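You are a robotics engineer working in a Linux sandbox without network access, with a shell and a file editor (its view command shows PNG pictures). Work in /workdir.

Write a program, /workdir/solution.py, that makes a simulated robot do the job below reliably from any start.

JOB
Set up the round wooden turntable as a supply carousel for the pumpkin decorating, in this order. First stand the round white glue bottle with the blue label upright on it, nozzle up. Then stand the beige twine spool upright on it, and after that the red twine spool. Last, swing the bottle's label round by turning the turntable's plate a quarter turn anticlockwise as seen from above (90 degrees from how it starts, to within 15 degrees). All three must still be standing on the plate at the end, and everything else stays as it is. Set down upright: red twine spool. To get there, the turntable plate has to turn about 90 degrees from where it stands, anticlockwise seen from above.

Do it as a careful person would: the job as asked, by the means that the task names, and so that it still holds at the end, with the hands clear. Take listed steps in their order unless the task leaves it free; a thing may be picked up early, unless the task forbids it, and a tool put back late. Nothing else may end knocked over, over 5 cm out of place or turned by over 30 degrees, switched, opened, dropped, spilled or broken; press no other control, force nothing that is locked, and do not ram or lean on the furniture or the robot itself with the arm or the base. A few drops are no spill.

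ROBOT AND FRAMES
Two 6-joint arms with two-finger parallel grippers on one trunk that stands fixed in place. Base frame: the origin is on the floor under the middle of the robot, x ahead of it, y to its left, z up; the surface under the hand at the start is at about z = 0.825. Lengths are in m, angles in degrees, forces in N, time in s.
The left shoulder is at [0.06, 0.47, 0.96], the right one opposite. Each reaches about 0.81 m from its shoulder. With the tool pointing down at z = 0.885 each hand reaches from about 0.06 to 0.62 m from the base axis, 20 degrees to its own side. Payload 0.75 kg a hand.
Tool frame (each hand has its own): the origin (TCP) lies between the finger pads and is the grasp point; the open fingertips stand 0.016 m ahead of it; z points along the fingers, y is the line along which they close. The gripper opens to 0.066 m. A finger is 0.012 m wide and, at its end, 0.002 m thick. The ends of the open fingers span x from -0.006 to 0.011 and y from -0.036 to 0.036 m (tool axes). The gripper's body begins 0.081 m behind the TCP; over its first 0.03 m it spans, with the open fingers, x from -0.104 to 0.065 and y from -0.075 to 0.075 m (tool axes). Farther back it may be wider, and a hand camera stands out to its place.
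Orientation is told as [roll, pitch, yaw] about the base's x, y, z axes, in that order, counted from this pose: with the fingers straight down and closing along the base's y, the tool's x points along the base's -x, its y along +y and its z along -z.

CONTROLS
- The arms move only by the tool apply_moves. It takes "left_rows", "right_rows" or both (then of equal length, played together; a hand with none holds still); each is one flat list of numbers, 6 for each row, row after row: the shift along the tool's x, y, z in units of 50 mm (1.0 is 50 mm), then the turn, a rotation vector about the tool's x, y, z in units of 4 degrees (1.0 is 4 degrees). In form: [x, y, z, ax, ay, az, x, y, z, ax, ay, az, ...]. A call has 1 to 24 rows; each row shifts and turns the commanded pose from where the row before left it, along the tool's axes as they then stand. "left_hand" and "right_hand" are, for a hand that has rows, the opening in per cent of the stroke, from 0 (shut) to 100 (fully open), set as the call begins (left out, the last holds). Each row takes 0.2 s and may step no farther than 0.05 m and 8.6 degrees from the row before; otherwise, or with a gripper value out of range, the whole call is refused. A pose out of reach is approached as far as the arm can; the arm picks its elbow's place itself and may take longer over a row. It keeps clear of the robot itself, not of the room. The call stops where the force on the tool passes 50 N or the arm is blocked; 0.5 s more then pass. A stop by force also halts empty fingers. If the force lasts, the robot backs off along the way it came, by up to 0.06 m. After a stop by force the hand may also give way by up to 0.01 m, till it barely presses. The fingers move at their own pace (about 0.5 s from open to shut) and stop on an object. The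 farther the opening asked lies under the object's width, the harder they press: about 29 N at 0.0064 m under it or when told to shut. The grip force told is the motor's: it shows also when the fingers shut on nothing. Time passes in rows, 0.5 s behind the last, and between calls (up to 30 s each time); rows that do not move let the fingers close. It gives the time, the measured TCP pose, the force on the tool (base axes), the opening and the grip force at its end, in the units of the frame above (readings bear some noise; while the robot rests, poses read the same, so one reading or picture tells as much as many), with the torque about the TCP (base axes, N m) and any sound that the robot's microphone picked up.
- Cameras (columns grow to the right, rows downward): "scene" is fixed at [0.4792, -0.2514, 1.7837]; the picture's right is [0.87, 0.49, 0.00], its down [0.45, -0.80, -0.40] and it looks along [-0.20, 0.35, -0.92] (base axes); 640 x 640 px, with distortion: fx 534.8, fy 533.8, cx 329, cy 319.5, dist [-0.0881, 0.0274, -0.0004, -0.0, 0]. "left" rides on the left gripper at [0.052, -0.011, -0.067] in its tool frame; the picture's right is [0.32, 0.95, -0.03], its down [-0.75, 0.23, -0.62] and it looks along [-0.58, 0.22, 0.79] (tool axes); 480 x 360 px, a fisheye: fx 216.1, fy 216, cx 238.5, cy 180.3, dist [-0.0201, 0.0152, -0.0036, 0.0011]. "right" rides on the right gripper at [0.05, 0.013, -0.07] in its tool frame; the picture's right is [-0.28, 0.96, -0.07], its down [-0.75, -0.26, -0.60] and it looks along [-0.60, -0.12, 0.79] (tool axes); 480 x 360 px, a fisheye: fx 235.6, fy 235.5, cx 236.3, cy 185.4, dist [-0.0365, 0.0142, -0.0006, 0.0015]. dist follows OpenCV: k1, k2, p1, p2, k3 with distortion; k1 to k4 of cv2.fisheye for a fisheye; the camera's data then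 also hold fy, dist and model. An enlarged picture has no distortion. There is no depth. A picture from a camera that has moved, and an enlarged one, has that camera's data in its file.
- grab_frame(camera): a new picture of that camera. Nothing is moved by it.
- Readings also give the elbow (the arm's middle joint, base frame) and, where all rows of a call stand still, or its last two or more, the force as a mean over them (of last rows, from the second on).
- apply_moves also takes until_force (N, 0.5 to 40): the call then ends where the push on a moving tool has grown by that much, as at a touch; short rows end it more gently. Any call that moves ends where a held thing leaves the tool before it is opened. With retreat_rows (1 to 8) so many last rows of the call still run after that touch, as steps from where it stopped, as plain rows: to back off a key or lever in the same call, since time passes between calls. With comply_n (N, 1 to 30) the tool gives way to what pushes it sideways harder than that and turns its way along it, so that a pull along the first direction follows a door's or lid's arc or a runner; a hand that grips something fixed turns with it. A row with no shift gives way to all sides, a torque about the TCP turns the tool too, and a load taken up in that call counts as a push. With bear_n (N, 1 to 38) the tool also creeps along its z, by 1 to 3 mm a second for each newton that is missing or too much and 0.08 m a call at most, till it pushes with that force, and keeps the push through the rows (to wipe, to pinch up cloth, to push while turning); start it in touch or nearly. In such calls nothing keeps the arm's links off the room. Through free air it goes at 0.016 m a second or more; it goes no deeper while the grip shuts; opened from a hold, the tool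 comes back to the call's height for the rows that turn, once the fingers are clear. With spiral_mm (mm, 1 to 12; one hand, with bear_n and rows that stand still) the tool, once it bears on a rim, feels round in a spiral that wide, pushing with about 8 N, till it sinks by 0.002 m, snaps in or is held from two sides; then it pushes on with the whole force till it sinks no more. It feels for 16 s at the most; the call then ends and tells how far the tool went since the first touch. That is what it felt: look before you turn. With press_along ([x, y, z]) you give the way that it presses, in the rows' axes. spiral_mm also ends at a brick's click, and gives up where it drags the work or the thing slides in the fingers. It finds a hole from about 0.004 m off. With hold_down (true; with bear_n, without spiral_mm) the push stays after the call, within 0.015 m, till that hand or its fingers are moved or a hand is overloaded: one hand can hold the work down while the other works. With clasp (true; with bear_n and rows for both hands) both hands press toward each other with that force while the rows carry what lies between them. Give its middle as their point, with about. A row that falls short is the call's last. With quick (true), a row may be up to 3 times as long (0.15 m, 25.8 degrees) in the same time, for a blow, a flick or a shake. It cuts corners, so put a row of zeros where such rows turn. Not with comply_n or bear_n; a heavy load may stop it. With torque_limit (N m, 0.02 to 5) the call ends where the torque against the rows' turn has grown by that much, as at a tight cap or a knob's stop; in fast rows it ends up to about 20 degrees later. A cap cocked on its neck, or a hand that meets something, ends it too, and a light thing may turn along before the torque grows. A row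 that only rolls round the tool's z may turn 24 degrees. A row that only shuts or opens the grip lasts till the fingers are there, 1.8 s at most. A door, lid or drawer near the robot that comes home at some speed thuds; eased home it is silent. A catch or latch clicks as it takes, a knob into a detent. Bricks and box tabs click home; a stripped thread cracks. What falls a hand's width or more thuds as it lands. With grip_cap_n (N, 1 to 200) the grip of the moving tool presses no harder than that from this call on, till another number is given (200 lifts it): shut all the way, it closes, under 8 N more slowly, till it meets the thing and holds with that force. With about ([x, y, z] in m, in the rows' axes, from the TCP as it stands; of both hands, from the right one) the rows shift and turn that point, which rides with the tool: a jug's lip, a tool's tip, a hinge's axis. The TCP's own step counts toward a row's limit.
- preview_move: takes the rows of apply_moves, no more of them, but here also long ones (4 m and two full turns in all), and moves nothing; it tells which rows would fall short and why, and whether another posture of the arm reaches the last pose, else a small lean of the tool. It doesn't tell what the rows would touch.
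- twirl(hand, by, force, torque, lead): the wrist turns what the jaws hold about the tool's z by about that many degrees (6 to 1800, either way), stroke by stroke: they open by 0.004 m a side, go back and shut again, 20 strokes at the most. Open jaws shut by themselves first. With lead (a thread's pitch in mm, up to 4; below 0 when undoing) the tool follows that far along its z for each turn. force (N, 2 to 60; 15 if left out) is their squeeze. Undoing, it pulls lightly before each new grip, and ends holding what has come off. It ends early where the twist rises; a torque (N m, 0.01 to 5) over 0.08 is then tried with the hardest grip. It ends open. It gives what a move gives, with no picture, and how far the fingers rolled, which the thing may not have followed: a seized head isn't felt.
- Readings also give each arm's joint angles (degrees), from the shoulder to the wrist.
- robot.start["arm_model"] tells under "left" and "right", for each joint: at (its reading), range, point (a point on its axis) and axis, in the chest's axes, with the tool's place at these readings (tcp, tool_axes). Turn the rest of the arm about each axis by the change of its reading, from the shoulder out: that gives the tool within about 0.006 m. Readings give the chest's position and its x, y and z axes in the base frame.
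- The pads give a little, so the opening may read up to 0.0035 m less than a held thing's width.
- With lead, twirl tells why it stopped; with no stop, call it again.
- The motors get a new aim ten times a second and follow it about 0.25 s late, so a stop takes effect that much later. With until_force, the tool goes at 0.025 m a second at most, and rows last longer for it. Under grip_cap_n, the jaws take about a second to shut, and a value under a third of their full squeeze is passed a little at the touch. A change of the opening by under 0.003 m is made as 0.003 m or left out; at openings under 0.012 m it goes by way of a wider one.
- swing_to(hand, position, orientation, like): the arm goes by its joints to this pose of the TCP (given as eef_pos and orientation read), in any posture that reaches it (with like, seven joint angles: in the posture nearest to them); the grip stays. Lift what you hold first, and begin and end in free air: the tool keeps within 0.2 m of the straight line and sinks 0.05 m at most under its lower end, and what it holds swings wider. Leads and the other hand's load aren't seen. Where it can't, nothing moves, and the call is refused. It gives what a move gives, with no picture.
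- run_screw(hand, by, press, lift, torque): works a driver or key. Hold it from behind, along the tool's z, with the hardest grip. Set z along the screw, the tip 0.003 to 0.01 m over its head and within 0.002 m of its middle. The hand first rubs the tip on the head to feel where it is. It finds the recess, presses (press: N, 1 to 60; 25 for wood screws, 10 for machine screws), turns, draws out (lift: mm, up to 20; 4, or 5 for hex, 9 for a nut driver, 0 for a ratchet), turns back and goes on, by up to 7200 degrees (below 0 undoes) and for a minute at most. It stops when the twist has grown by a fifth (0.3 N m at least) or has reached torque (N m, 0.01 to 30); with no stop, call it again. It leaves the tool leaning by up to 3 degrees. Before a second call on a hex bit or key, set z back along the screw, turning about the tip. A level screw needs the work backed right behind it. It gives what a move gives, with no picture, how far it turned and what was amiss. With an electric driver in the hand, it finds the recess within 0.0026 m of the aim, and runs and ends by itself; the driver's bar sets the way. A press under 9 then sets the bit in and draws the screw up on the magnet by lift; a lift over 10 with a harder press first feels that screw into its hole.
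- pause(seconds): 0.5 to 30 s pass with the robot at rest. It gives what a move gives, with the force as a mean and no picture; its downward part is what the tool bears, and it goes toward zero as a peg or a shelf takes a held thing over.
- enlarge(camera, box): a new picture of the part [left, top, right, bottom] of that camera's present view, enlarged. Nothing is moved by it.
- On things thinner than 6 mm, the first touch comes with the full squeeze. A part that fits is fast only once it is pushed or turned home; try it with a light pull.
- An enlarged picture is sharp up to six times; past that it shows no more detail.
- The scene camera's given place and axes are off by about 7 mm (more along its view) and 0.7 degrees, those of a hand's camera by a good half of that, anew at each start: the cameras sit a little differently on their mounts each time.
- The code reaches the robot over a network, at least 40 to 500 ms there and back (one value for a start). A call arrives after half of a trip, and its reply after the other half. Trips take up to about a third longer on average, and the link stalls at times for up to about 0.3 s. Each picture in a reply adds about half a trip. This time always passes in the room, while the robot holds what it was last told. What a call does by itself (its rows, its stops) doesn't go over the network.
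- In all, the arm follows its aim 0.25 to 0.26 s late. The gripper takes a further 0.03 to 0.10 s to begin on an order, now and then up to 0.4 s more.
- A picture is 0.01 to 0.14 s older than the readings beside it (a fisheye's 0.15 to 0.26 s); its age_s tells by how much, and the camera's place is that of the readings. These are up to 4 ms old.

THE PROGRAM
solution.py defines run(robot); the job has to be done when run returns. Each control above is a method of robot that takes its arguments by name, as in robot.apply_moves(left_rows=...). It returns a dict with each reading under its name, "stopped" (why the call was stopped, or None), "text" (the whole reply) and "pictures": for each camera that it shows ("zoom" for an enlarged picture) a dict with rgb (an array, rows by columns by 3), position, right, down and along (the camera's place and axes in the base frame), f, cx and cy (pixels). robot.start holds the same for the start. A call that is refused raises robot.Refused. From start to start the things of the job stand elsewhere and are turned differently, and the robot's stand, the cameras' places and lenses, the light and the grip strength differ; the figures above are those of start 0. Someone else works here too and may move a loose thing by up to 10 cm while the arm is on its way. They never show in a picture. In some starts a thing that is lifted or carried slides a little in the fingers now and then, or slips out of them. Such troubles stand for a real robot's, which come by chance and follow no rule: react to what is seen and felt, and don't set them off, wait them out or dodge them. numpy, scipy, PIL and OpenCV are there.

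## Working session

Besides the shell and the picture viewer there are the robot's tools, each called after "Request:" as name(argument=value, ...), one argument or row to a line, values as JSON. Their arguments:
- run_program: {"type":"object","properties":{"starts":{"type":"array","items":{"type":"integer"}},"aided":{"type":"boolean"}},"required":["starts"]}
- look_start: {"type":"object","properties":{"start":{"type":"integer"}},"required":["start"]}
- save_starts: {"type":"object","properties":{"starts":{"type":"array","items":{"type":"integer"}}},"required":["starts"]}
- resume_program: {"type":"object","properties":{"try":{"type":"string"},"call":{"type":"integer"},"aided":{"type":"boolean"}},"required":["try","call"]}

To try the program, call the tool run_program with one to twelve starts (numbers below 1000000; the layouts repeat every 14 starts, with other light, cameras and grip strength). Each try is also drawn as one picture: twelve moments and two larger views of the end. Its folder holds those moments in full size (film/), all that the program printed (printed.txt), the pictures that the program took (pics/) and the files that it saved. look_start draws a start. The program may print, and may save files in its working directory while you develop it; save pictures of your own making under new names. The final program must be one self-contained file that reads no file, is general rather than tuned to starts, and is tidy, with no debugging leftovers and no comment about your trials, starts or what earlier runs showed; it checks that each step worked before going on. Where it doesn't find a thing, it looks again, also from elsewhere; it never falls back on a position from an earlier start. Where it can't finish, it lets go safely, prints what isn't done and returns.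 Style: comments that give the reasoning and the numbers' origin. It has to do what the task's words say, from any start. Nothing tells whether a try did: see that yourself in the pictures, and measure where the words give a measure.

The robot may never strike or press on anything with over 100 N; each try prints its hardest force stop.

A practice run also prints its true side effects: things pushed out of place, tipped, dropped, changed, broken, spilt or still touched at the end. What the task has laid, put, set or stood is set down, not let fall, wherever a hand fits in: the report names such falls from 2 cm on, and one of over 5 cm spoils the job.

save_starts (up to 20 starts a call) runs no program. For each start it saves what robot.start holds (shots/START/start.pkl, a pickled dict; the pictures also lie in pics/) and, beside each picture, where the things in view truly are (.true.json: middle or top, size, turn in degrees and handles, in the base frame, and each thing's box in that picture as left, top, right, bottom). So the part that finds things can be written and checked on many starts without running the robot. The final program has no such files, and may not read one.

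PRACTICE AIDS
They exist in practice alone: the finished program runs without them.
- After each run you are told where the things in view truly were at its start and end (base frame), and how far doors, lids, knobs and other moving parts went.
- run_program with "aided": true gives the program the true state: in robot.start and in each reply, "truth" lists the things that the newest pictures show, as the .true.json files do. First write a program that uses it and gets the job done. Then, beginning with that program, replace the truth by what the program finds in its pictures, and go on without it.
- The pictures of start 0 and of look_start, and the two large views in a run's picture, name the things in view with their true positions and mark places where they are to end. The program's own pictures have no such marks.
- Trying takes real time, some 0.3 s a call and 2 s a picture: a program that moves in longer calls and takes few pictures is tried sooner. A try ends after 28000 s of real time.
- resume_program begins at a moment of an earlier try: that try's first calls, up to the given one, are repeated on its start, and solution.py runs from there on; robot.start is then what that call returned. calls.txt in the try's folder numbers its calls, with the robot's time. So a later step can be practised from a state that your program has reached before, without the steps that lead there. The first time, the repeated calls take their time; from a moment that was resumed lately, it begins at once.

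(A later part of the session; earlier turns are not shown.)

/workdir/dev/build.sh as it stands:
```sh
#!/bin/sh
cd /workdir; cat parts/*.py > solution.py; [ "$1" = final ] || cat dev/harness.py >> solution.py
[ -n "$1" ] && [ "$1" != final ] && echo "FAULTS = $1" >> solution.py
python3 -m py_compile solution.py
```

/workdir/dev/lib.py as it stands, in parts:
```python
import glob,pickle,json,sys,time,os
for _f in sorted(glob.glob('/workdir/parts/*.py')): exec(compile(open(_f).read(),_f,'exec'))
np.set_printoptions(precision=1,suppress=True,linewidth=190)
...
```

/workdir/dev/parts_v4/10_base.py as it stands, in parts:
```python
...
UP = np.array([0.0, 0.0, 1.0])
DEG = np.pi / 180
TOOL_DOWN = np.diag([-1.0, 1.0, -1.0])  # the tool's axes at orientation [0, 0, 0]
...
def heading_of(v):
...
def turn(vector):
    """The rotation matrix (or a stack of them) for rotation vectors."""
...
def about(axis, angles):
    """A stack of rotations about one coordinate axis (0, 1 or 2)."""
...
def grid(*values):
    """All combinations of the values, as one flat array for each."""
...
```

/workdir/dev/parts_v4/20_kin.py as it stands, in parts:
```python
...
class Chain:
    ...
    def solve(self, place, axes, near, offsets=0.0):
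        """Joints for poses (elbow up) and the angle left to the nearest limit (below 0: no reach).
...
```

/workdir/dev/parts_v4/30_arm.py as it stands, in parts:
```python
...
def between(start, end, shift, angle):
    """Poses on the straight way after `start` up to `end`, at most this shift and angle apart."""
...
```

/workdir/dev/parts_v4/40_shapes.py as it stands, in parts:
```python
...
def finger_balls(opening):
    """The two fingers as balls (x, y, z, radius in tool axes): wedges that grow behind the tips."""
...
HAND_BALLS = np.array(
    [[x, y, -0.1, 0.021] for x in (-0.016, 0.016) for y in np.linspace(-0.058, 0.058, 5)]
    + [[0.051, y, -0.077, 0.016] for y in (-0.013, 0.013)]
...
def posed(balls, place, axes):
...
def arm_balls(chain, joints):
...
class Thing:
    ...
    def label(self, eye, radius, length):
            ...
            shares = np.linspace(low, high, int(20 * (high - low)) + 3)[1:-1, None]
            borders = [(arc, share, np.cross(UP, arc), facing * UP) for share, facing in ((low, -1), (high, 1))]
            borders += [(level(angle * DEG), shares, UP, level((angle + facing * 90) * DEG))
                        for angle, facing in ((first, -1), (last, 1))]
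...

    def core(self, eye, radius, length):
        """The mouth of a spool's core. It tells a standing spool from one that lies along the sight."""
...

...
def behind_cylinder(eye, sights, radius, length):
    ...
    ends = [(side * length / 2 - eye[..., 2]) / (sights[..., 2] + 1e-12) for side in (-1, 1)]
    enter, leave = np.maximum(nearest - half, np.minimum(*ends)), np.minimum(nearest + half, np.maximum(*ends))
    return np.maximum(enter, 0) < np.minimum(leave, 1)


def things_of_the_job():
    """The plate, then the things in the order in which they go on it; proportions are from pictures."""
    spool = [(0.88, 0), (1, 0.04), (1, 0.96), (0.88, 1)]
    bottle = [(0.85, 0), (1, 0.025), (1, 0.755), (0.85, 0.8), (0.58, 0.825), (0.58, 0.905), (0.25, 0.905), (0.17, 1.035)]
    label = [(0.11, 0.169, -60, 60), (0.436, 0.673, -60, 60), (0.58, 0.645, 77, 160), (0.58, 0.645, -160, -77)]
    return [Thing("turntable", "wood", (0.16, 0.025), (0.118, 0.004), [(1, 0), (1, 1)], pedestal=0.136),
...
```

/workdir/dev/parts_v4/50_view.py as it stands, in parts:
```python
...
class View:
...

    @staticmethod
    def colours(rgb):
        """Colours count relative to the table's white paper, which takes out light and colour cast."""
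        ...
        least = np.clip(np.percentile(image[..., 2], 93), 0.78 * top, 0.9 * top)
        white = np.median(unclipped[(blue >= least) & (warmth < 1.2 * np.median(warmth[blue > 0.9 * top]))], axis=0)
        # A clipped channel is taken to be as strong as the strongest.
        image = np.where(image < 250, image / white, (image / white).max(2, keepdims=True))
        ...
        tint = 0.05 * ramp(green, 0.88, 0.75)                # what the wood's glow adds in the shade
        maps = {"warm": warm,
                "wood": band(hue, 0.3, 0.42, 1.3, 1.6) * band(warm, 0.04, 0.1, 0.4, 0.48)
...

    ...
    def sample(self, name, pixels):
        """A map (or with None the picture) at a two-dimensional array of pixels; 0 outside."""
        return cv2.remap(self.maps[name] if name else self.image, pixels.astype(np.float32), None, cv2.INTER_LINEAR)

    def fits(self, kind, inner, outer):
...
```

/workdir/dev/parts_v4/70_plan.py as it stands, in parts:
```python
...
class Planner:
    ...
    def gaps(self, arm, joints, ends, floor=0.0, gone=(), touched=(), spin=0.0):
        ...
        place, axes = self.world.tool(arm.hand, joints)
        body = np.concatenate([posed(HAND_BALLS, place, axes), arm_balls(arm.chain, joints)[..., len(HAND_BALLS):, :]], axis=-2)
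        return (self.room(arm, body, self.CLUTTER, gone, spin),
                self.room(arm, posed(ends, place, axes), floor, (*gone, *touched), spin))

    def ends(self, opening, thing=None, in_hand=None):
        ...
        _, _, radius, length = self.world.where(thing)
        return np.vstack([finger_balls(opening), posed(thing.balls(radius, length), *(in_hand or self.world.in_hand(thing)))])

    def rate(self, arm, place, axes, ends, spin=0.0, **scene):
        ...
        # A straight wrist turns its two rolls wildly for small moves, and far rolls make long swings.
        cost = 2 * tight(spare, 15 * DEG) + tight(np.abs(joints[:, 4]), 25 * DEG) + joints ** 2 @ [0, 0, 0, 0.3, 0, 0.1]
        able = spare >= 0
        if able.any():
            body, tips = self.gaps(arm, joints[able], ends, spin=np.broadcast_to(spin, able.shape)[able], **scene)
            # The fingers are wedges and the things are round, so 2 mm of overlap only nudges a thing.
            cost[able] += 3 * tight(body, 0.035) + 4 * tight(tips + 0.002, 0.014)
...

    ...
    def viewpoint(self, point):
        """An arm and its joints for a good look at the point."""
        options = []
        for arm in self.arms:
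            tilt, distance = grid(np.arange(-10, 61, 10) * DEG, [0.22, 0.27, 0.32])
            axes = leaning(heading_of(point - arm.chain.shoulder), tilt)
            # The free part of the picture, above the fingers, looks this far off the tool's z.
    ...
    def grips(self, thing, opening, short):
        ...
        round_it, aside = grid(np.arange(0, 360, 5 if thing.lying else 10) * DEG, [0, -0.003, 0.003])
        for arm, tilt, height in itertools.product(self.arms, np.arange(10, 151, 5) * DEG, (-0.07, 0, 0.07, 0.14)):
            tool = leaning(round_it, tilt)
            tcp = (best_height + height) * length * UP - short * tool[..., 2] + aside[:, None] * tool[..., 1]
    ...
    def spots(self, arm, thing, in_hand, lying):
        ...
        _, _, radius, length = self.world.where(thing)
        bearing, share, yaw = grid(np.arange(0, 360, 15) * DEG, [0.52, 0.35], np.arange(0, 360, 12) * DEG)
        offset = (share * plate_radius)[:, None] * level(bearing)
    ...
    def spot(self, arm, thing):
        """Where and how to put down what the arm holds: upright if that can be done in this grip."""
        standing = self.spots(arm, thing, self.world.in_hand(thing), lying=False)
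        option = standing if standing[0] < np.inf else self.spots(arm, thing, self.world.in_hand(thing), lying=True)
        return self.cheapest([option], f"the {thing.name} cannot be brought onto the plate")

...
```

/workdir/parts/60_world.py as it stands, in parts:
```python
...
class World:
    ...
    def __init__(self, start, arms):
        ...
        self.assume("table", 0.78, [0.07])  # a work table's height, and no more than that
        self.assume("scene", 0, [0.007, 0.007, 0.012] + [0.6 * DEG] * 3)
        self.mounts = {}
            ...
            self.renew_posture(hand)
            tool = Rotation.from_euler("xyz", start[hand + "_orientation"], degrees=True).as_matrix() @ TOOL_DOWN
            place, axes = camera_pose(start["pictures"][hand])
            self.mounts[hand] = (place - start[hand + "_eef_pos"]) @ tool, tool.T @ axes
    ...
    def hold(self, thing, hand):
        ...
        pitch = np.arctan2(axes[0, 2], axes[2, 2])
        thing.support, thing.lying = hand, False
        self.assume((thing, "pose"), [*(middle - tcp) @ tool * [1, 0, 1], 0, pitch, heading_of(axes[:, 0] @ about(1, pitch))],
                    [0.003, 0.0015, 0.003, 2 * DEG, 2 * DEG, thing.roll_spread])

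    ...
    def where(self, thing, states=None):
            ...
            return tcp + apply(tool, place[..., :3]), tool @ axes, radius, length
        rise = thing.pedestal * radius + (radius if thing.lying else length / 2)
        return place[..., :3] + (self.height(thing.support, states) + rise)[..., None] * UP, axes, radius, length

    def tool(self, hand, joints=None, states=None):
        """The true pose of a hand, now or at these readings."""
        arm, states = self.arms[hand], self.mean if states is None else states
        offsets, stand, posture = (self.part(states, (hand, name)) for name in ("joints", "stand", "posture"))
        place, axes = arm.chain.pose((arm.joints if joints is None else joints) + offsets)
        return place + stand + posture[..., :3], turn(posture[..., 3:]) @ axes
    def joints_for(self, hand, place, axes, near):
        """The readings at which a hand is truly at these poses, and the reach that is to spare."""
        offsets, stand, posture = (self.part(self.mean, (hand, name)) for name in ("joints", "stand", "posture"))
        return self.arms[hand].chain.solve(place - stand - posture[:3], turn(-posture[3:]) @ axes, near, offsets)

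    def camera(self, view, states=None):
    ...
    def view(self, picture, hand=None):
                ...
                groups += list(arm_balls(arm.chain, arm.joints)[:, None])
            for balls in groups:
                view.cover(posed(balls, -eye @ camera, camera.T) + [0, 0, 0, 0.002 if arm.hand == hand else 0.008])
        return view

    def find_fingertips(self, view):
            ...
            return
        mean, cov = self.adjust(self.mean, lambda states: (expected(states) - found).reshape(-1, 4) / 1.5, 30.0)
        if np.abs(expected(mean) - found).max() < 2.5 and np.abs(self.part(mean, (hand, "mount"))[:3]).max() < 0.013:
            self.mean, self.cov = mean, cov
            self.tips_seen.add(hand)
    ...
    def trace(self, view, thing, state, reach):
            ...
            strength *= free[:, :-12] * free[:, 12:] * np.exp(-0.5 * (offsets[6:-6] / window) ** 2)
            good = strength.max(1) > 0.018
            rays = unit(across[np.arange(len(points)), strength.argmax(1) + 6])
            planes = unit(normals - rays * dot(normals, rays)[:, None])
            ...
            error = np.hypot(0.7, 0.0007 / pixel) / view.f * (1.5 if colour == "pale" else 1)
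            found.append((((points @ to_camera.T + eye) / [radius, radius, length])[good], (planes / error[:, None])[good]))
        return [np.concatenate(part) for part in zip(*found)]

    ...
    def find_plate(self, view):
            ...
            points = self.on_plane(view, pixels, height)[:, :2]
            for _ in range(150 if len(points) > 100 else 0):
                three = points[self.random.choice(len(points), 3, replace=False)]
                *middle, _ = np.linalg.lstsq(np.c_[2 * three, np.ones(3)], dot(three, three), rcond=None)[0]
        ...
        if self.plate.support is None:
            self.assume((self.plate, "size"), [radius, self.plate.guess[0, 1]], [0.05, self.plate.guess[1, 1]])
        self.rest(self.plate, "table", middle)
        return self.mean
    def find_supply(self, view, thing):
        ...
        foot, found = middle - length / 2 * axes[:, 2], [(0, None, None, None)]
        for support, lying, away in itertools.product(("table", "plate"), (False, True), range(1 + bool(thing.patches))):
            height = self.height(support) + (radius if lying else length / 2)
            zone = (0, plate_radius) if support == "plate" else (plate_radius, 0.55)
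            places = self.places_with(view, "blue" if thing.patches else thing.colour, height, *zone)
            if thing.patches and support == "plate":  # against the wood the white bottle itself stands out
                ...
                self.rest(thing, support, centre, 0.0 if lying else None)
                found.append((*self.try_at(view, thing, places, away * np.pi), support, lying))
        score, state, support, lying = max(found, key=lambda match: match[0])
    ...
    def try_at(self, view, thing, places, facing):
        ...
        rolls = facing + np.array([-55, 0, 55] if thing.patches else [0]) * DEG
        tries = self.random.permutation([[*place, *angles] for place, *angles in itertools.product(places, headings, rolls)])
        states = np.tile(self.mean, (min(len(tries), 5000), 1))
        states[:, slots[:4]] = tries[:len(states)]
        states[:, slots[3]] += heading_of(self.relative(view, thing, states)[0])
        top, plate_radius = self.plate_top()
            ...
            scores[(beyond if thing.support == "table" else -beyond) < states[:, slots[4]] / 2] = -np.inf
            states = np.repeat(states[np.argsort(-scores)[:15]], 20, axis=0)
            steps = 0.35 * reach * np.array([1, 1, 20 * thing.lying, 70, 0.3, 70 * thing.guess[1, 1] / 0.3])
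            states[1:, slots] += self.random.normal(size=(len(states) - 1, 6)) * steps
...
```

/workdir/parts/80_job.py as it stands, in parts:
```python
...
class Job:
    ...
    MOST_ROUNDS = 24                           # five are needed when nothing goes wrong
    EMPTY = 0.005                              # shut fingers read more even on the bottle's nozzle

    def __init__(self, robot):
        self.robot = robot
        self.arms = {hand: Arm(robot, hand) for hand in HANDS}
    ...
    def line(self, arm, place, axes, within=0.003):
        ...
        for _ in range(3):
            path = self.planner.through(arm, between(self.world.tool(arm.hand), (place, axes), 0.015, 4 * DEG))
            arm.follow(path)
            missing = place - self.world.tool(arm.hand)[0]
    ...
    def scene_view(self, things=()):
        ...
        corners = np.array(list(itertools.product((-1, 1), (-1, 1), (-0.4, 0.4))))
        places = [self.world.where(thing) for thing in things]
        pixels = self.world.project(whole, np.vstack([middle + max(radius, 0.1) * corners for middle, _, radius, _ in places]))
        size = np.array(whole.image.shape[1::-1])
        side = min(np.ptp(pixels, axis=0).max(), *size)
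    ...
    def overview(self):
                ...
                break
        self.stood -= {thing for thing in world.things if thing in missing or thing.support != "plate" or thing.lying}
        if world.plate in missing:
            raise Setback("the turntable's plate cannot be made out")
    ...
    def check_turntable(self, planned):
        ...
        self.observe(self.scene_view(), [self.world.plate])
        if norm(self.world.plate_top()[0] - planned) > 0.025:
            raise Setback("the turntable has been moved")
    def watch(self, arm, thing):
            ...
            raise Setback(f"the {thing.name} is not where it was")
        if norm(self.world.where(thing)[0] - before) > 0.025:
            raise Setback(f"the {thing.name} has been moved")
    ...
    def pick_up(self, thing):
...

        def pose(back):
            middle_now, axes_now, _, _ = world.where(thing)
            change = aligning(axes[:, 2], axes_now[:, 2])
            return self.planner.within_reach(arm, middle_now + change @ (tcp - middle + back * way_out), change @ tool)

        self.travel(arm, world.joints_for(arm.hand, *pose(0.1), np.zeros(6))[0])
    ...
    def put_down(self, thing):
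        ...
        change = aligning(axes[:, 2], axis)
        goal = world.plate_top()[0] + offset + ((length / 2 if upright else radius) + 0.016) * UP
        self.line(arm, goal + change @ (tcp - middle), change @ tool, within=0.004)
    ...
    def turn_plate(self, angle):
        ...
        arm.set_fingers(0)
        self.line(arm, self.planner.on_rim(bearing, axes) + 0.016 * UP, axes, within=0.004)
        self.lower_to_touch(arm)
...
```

```bash
cd /workdir && cp -r parts dev/parts_v5 && cat > /tmp/tidy.py <<'E'
def sub(p, *pairs):
    p='/workdir/parts/'+p+'.py'; s=open(p).read()
    for a,b in zip(pairs[::2],pairs[1::2]):
        assert s.count(a)==1,(p,a,s.count(a)); s=s.replace(a,b)
    open(p,'w').write(s)
sub('40_shapes',
'''facing * UP) for share, facing in ((low, -1), (high, 1))]''','''facing * UP)
                       for share, facing in ((low, -1), (high, 1))]''',
'''    enter, leave = np.maximum(nearest - half, np.minimum(*ends)), np.minimum(nearest + half, np.maximum(*ends))
''','''    enter = np.maximum(nearest - half, np.minimum(*ends))
    leave = np.minimum(nearest + half, np.maximum(*ends))
''',
'''(0.85, 0.8), (0.58, 0.825), (0.58, 0.905), (0.25, 0.905), (0.17, 1.035)]''','''(0.85, 0.8),              # body
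              (0.58, 0.825), (0.58, 0.905), (0.25, 0.905), (0.17, 1.035)]  # cap and nozzle''',
'''(0.436, 0.673, -60, 60), (0.58, 0.645, 77, 160), (0.58, 0.645, -160, -77)]''','''(0.436, 0.673, -60, 60),              # front
             (0.58, 0.645, 77, 160), (0.58, 0.645, -160, -77)]             # back''',
'''    def core(self, eye''','''    @staticmethod
    def core(eye''',
'''"""The plate, then the things in the order in which they go on it; proportions are from pictures."""''',
'''"""The plate, then the things in the order in which they go on it, with the proportions of their make."""''')
sub('50_view',
'''        white = np.median(unclipped[(blue >= least) & (warmth < 1.2 * np.median(warmth[blue > 0.9 * top]))], axis=0)
''','''        cool = warmth < 1.2 * np.median(warmth[blue > 0.9 * top])
        white = np.median(unclipped[(blue >= least) & cool], axis=0)
''',
'''        return cv2.remap(self.maps[name] if name else self.image, pixels.astype(np.float32), None, cv2.INTER_LINEAR)
''','''        source = self.maps[name] if name else self.image
        return cv2.remap(source, pixels.astype(np.float32), None, cv2.INTER_LINEAR)
''',
'''        maps = {"warm": warm,''','''        # Each band spans a material's colours from full light to shade, and fades toward its neighbours'.
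        maps = {"warm": warm,''')
sub('60_world',
'''            tool = Rotation.from_euler("xyz", start[hand + "_orientation"], degrees=True).as_matrix() @ TOOL_DOWN
''','''            orientation = Rotation.from_euler("xyz", start[hand + "_orientation"], degrees=True)
            tool = orientation.as_matrix() @ TOOL_DOWN
''',
'''        self.assume("scene", 0,''','''        # The cameras' errors in place and axes are those of the robot's data sheet.
        self.assume("scene", 0,''',
'''        thing.support, thing.lying = hand, False
        self.assume((thing, "pose"), [*(middle - tcp) @ tool * [1, 0, 1], 0, pitch, heading_of(axes[:, 0] @ about(1, pitch))],
''','''        roll = heading_of(axes[:, 0] @ about(1, pitch))
        thing.support, thing.lying = hand, False
        self.assume((thing, "pose"), [*(middle - tcp) @ tool * [1, 0, 1], 0, pitch, roll],
''',
'''        rise = thing.pedestal * radius + (radius if thing.lying else length / 2)
        return place[..., :3] + (self.height(thing.support, states) + rise)[..., None] * UP, axes, radius, length
''','''        rise = thing.pedestal * radius + (radius if thing.lying else length / 2)
        height = self.height(thing.support, states) + rise
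        return place[..., :3] + height[..., None] * UP, axes, radius, length

    def errors(self, hand, states):
        """What an arm truly has beyond its readings: in its joints, at its shoulder and at its tool."""
        return (self.part(states, (hand, name)) for name in ("joints", "stand", "posture"))
''',
'''(self.part(states, (hand, name)) for name in ("joints", "stand", "posture"))
        place, axes =''','''self.errors(hand, states)
        place, axes =''',
'''(self.part(self.mean, (hand, name)) for name in ("joints", "stand", "posture"))
        return self.arms[hand].chain.solve(place - stand - posture[:3], turn(-posture[3:]) @ axes, near, offsets)
''','''self.errors(hand, self.mean)
        place, axes = place - stand - posture[:3], turn(-posture[3:]) @ axes
        return self.arms[hand].chain.solve(place, axes, near, offsets)
''',
'''            for balls in groups:
                view.cover(posed(balls, -eye @ camera, camera.T) + [0, 0, 0, 0.002 if arm.hand == hand else 0.008])
''','''            margin = 0.002 if arm.hand == hand else 0.008  # a camera's own fingers are known best
            for balls in groups:
                view.cover(posed(balls, -eye @ camera, camera.T) + [0, 0, 0, margin])
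''',
'''        mean, cov = self.adjust(self.mean, lambda states: (expected(states) - found).reshape(-1, 4) / 1.5, 30.0)
        if np.abs(expected(mean) - found).max() < 2.5 and np.abs(self.part(mean, (hand, "mount"))[:3]).max() < 0.013:
''','''        # A corner is good to about 1.5 px; a mount over three times its likely error off is a misreading.
        mean, cov = self.adjust(self.mean, lambda states: (expected(states) - found).reshape(-1, 4) / 1.5, 30)
        shift = self.part(mean, (hand, "mount"))[:3]
        if np.abs(expected(mean) - found).max() < 2.5 and np.abs(shift).max() < 0.013:
''',
'''            found.append((((points @ to_camera.T + eye) / [radius, radius, length])[good], (planes / error[:, None])[good]))
''','''            on_thing = (points @ to_camera.T + eye) / [radius, radius, length]
            found.append((on_thing[good], (planes / error[:, None])[good]))
''',
'''            good = strength.max(1) > 0.018
''','''            good = strength.max(1) > 0.018  # above the picture's grain
''',
'''            self.assume((self.plate, "size"), [radius, self.plate.guess[0, 1]], [0.05, self.plate.guess[1, 1]])
''','''            slender, spread = self.plate.guess[:, 1]
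            self.assume((self.plate, "size"), [radius, slender], [0.05, spread])
''',
'''        for support, lying, away in itertools.product(("table", "plate"), (False, True), range(1 + bool(thing.patches))):
''','''        facings = (0, np.pi) if thing.patches else (0,)
        for support, lying, facing in itertools.product(("table", "plate"), (False, True), facings):
''',
'away * np.pi','facing',
'''else (plate_radius, 0.55)
''','''else (plate_radius, 0.55)  # the arms' reach
''',
'''        tries = self.random.permutation([[*place, *angles] for place, *angles in itertools.product(places, headings, rolls)])
        states = np.tile(self.mean, (min(len(tries), 5000), 1))
        states[:, slots[:4]] = tries[:len(states)]
''','''        tries = [[*place, *angles] for place, *angles in itertools.product(places, headings, rolls)]
        states = np.tile(self.mean, (min(len(tries), 5000), 1))
        states[:, slots[:4]] = self.random.permutation(tries)[:len(states)]
''',
'''            states = np.repeat(states[np.argsort(-scores)[:15]], 20, axis=0)
''','''            # The best 15 go on, 20 times each, with steps that move their edges by a third of the reach.
            states = np.repeat(states[np.argsort(-scores)[:15]], 20, axis=0)
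''',
'''            for _ in range(150 if len(points) > 100 else 0):
''','''            # Of the circles through three points, the one wins that has most of its rim on the contour.
            for _ in range(150 if len(points) > 100 else 0):
''')
sub('70_plan',
'''        body = np.concatenate([posed(HAND_BALLS, place, axes), arm_balls(arm.chain, joints)[..., len(HAND_BALLS):, :]], axis=-2)
''','''        links = arm_balls(arm.chain, joints)[..., len(HAND_BALLS):, :]
        body = np.concatenate([posed(HAND_BALLS, place, axes), links], axis=-2)
''',
'''        return np.vstack([finger_balls(opening), posed(thing.balls(radius, length), *(in_hand or self.world.in_hand(thing)))])
''','''        load = posed(thing.balls(radius, length), *(in_hand or self.world.in_hand(thing)))
        return np.vstack([finger_balls(opening), load])
''',
''' 25 * DEG) + joints ** 2 @ [0, 0, 0, 0.3, 0, 0.1]
''',''' 25 * DEG)
        cost += joints ** 2 @ [0, 0, 0, 0.3, 0, 0.1]
''',
'''            body, tips = self.gaps(arm, joints[able], ends, spin=np.broadcast_to(spin, able.shape)[able], **scene)
''','''            spin = np.broadcast_to(spin, able.shape)[able]
            body, tips = self.gaps(arm, joints[able], ends, spin=spin, **scene)
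''',
'''        for arm, tilt, height in itertools.product(self.arms, np.arange(10, 151, 5) * DEG, (-0.07, 0, 0.07, 0.14)):
''','''        tilts, heights = np.arange(10, 151, 5) * DEG, (-0.07, 0, 0.07, 0.14)  # heights are shares of its length
        for arm, tilt, height in itertools.product(self.arms, tilts, heights):
'''.replace('  # heights are shares of its length','  # as shares of its length'),
'''        standing = self.spots(arm, thing, self.world.in_hand(thing), lying=False)
        option = standing if standing[0] < np.inf else self.spots(arm, thing, self.world.in_hand(thing), lying=True)
''','''        option = self.spots(arm, thing, self.world.in_hand(thing), lying=False)
        if option[0] == np.inf:
            option = self.spots(arm, thing, self.world.in_hand(thing), lying=True)
''',
'''        options = []
        for arm, part in itertools.product(self.arms, (1, 0.5)):
            bearing, tilt, roll = grid(np.arange(0, 360, 10) * DEG, np.array([8, 20, 35]) * DEG, np.array([0, -45, 45]) * DEG)
''','''        options = []
        bearing, tilt, roll = np.radians(grid(np.arange(0, 360, 10), [8, 20, 35], [0, -45, 45]))
        for arm, part in itertools.product(self.arms, (1, 0.5)):
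''',
'''        bearing, share, yaw = grid(''','''        # At half the radius the things leave room for a hand between them, and for the fingers outside.
        bearing, share, yaw = grid(''')
sub('80_job',
'''            path = self.planner.through(arm, between(self.world.tool(arm.hand), (place, axes), 0.015, 4 * DEG))
''','''            poses = between(self.world.tool(arm.hand), (place, axes), 0.015, 4 * DEG)
            path = self.planner.through(arm, poses)
''',
'''        places = [self.world.where(thing) for thing in things]
        pixels = self.world.project(whole, np.vstack([middle + max(radius, 0.1) * corners for middle, _, radius, _ in places]))
''','''        # A thing may have been moved by 0.1 m.
        boxes = [middle + max(radius, 0.1) * corners for middle, _, radius, _ in map(self.world.where, things)]
        pixels = self.world.project(whole, np.vstack(boxes))
'''.replace("corners for middle","corners\n                 for middle"),
'''        self.stood -= {thing for thing in world.things if thing in missing or thing.support != "plate" or thing.lying}
''','''        self.stood = {thing for thing in self.stood
                      if thing not in missing and thing.support == "plate" and not thing.lying}
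''',
'''            return self.planner.within_reach(arm, middle_now + change @ (tcp - middle + back * way_out), change @ tool)
''','''            place = middle_now + change @ (tcp - middle + back * way_out)
            return self.planner.within_reach(arm, place, change @ tool)
''',
'''        def pose(back):
''','''        def pose(back):
            """This far short of the planned grip, on the thing as it was last seen."""
''',
'''        goal = world.plate_top()[0] + offset + ((length / 2 if upright else radius) + 0.016) * UP''',
'''        goal = world.plate_top()[0] + offset + ((length / 2 if upright else radius) + self.HOVER) * UP''',
'''on_rim(bearing, axes) + 0.016 * UP''','''on_rim(bearing, axes) + self.HOVER * UP''',
'''- planned) > 0.025:''','''- planned) > self.MOVED:''',
'''- before) > 0.025:''','''- before) > self.MOVED:''',
'''even on the bottle's nozzle
''','''even on the bottle's nozzle
    HOVER = 0.016                              # three times what a height from the pictures may be off
    MOVED = 0.025                              # more than two pictures differ on a thing that stays put
''')
E
python3 /tmp/tidy.py && dev/build.sh && awk 'length>110{print substr(FILENAME,7,2)":"FNR": "$0}' parts/*.py; python3 dev/t5.py 0 5
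```

```text
0 g0.93 b0.86 r1.00 [] [tgr] [tgb] pl[-4 11 -8] R1.026 glu[-3 15]L r1.02 l1.01 h1 ro5 bei[-3 7]S r1.08 l1.00 red[ 1 14]S r1.05 l1.01
5 g0.90 b0.98 r1.00 [] [tgr] [tb] pl[ 0 0 -7] R1.018 glu[0 3]L r1.01 l1.01 h0 ro8 bei[ 4 -2]S r1.06 l1.00 red[1 1]S r1.06 l1.01
```

Request:
run_program(
  starts=[47],
  aided=true,
)

```text
start 47: the program ran to its end; ended at 256 s after 128 calls; force stops 0; side effects: none; picture: runs/024_start47/film.png
truly, at the start (base frame, m): craft glue bottle middle [0.49, 0.243, 0.84], turned -87.0 degrees; turntable top [0.421, 0.036, 0.86], turned 100.0 degrees; jute twine spool middle [0.384, -0.188, 0.864], turned 79.0 degrees; red twine spool middle [0.616, 0.272, 0.864], turned -95.0 degrees; turntable plate middle [0.421, 0.036, 0.85], turned to -0.0 degrees (shut 0.0, open 360.0); glue tip cap middle [0.564, 0.247, 0.84], turned -87.0 degrees; green senecio sprig middle [0.554, 0.344, 0.827], turned -58.0 degrees; houseleek rosette middle [0.582, -0.185, 0.836], turned -64.0 degrees; green senecio sprig middle [0.624, 0.392, 0.829], turned -87.0 degrees; watch chain sprig middle [0.63, 0.41, 0.836], turned -87.0 degrees; green aeonium rosette middle [0.656, -0.241, 0.839], turned -45.0 degrees; green senecio sprig middle [0.657, 0.382, 0.827], turned -87.0 degrees; green senecio sprig middle [0.692, 0.301, 0.827], turned -77.0 degrees; watch chain sprig middle [0.552, 0.504, 0.824], turned -94.0 degrees; green senecio sprig middle [0.69, 0.391, 0.829], turned -87.0 degrees; green senecio sprig middle [0.675, 0.427, 0.833], turned -87.0 degrees
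truly, at the end (base frame, m): craft glue bottle middle [0.422, 0.118, 0.939], turned -41.0 degrees; turntable top [0.421, 0.036, 0.86], turned -171.0 degrees; jute twine spool middle [0.493, -0.007, 0.907], turned 170.0 degrees; red twine spool middle [0.342, -0.006, 0.907], turned -34.0 degrees; turntable plate middle [0.421, 0.036, 0.85], turned to 89.3 degrees (shut 0.0, open 360.0); watch chain sprig middle [0.552, 0.504, 0.824], turned -94.0 degrees; purple aeonium rosette middle [0.564, 0.726, 0.845], turned -87.0 degrees; bronze graptosedum sprig middle [0.644, 0.627, 0.84], turned -87.0 degrees
truly, parts that move: turntable plate turns from 0 (shut) to 360 (open) degrees: -0 at the start, -1.2 to 89.5 on the way, 89.3 at the end
Done: all three stand on the plate, which is turned by 89 degrees.
```

```bash
cd /workdir && sed -i "s/go on it, with the proportions of their make\./go on it; proportions are from pictures./; s/those of the robot's data sheet/those of the robot's description/" parts/*.py && dev/build.sh final && cp -r parts dev/parts_v6 && grep -n -i -E "harness|truth|pickle|open\(|FAULT|trial|start [0-9]" solution.py; wc -l solution.py; md5sum solution.py
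```

```text
559:        self.random = np.random.default_rng(0)
1205:        cost, *choice = min(options, key=lambda option: option[0], default=[np.inf])
1591 solution.py
337e1d171dc45c6446e609c82ce48062  solution.py
```

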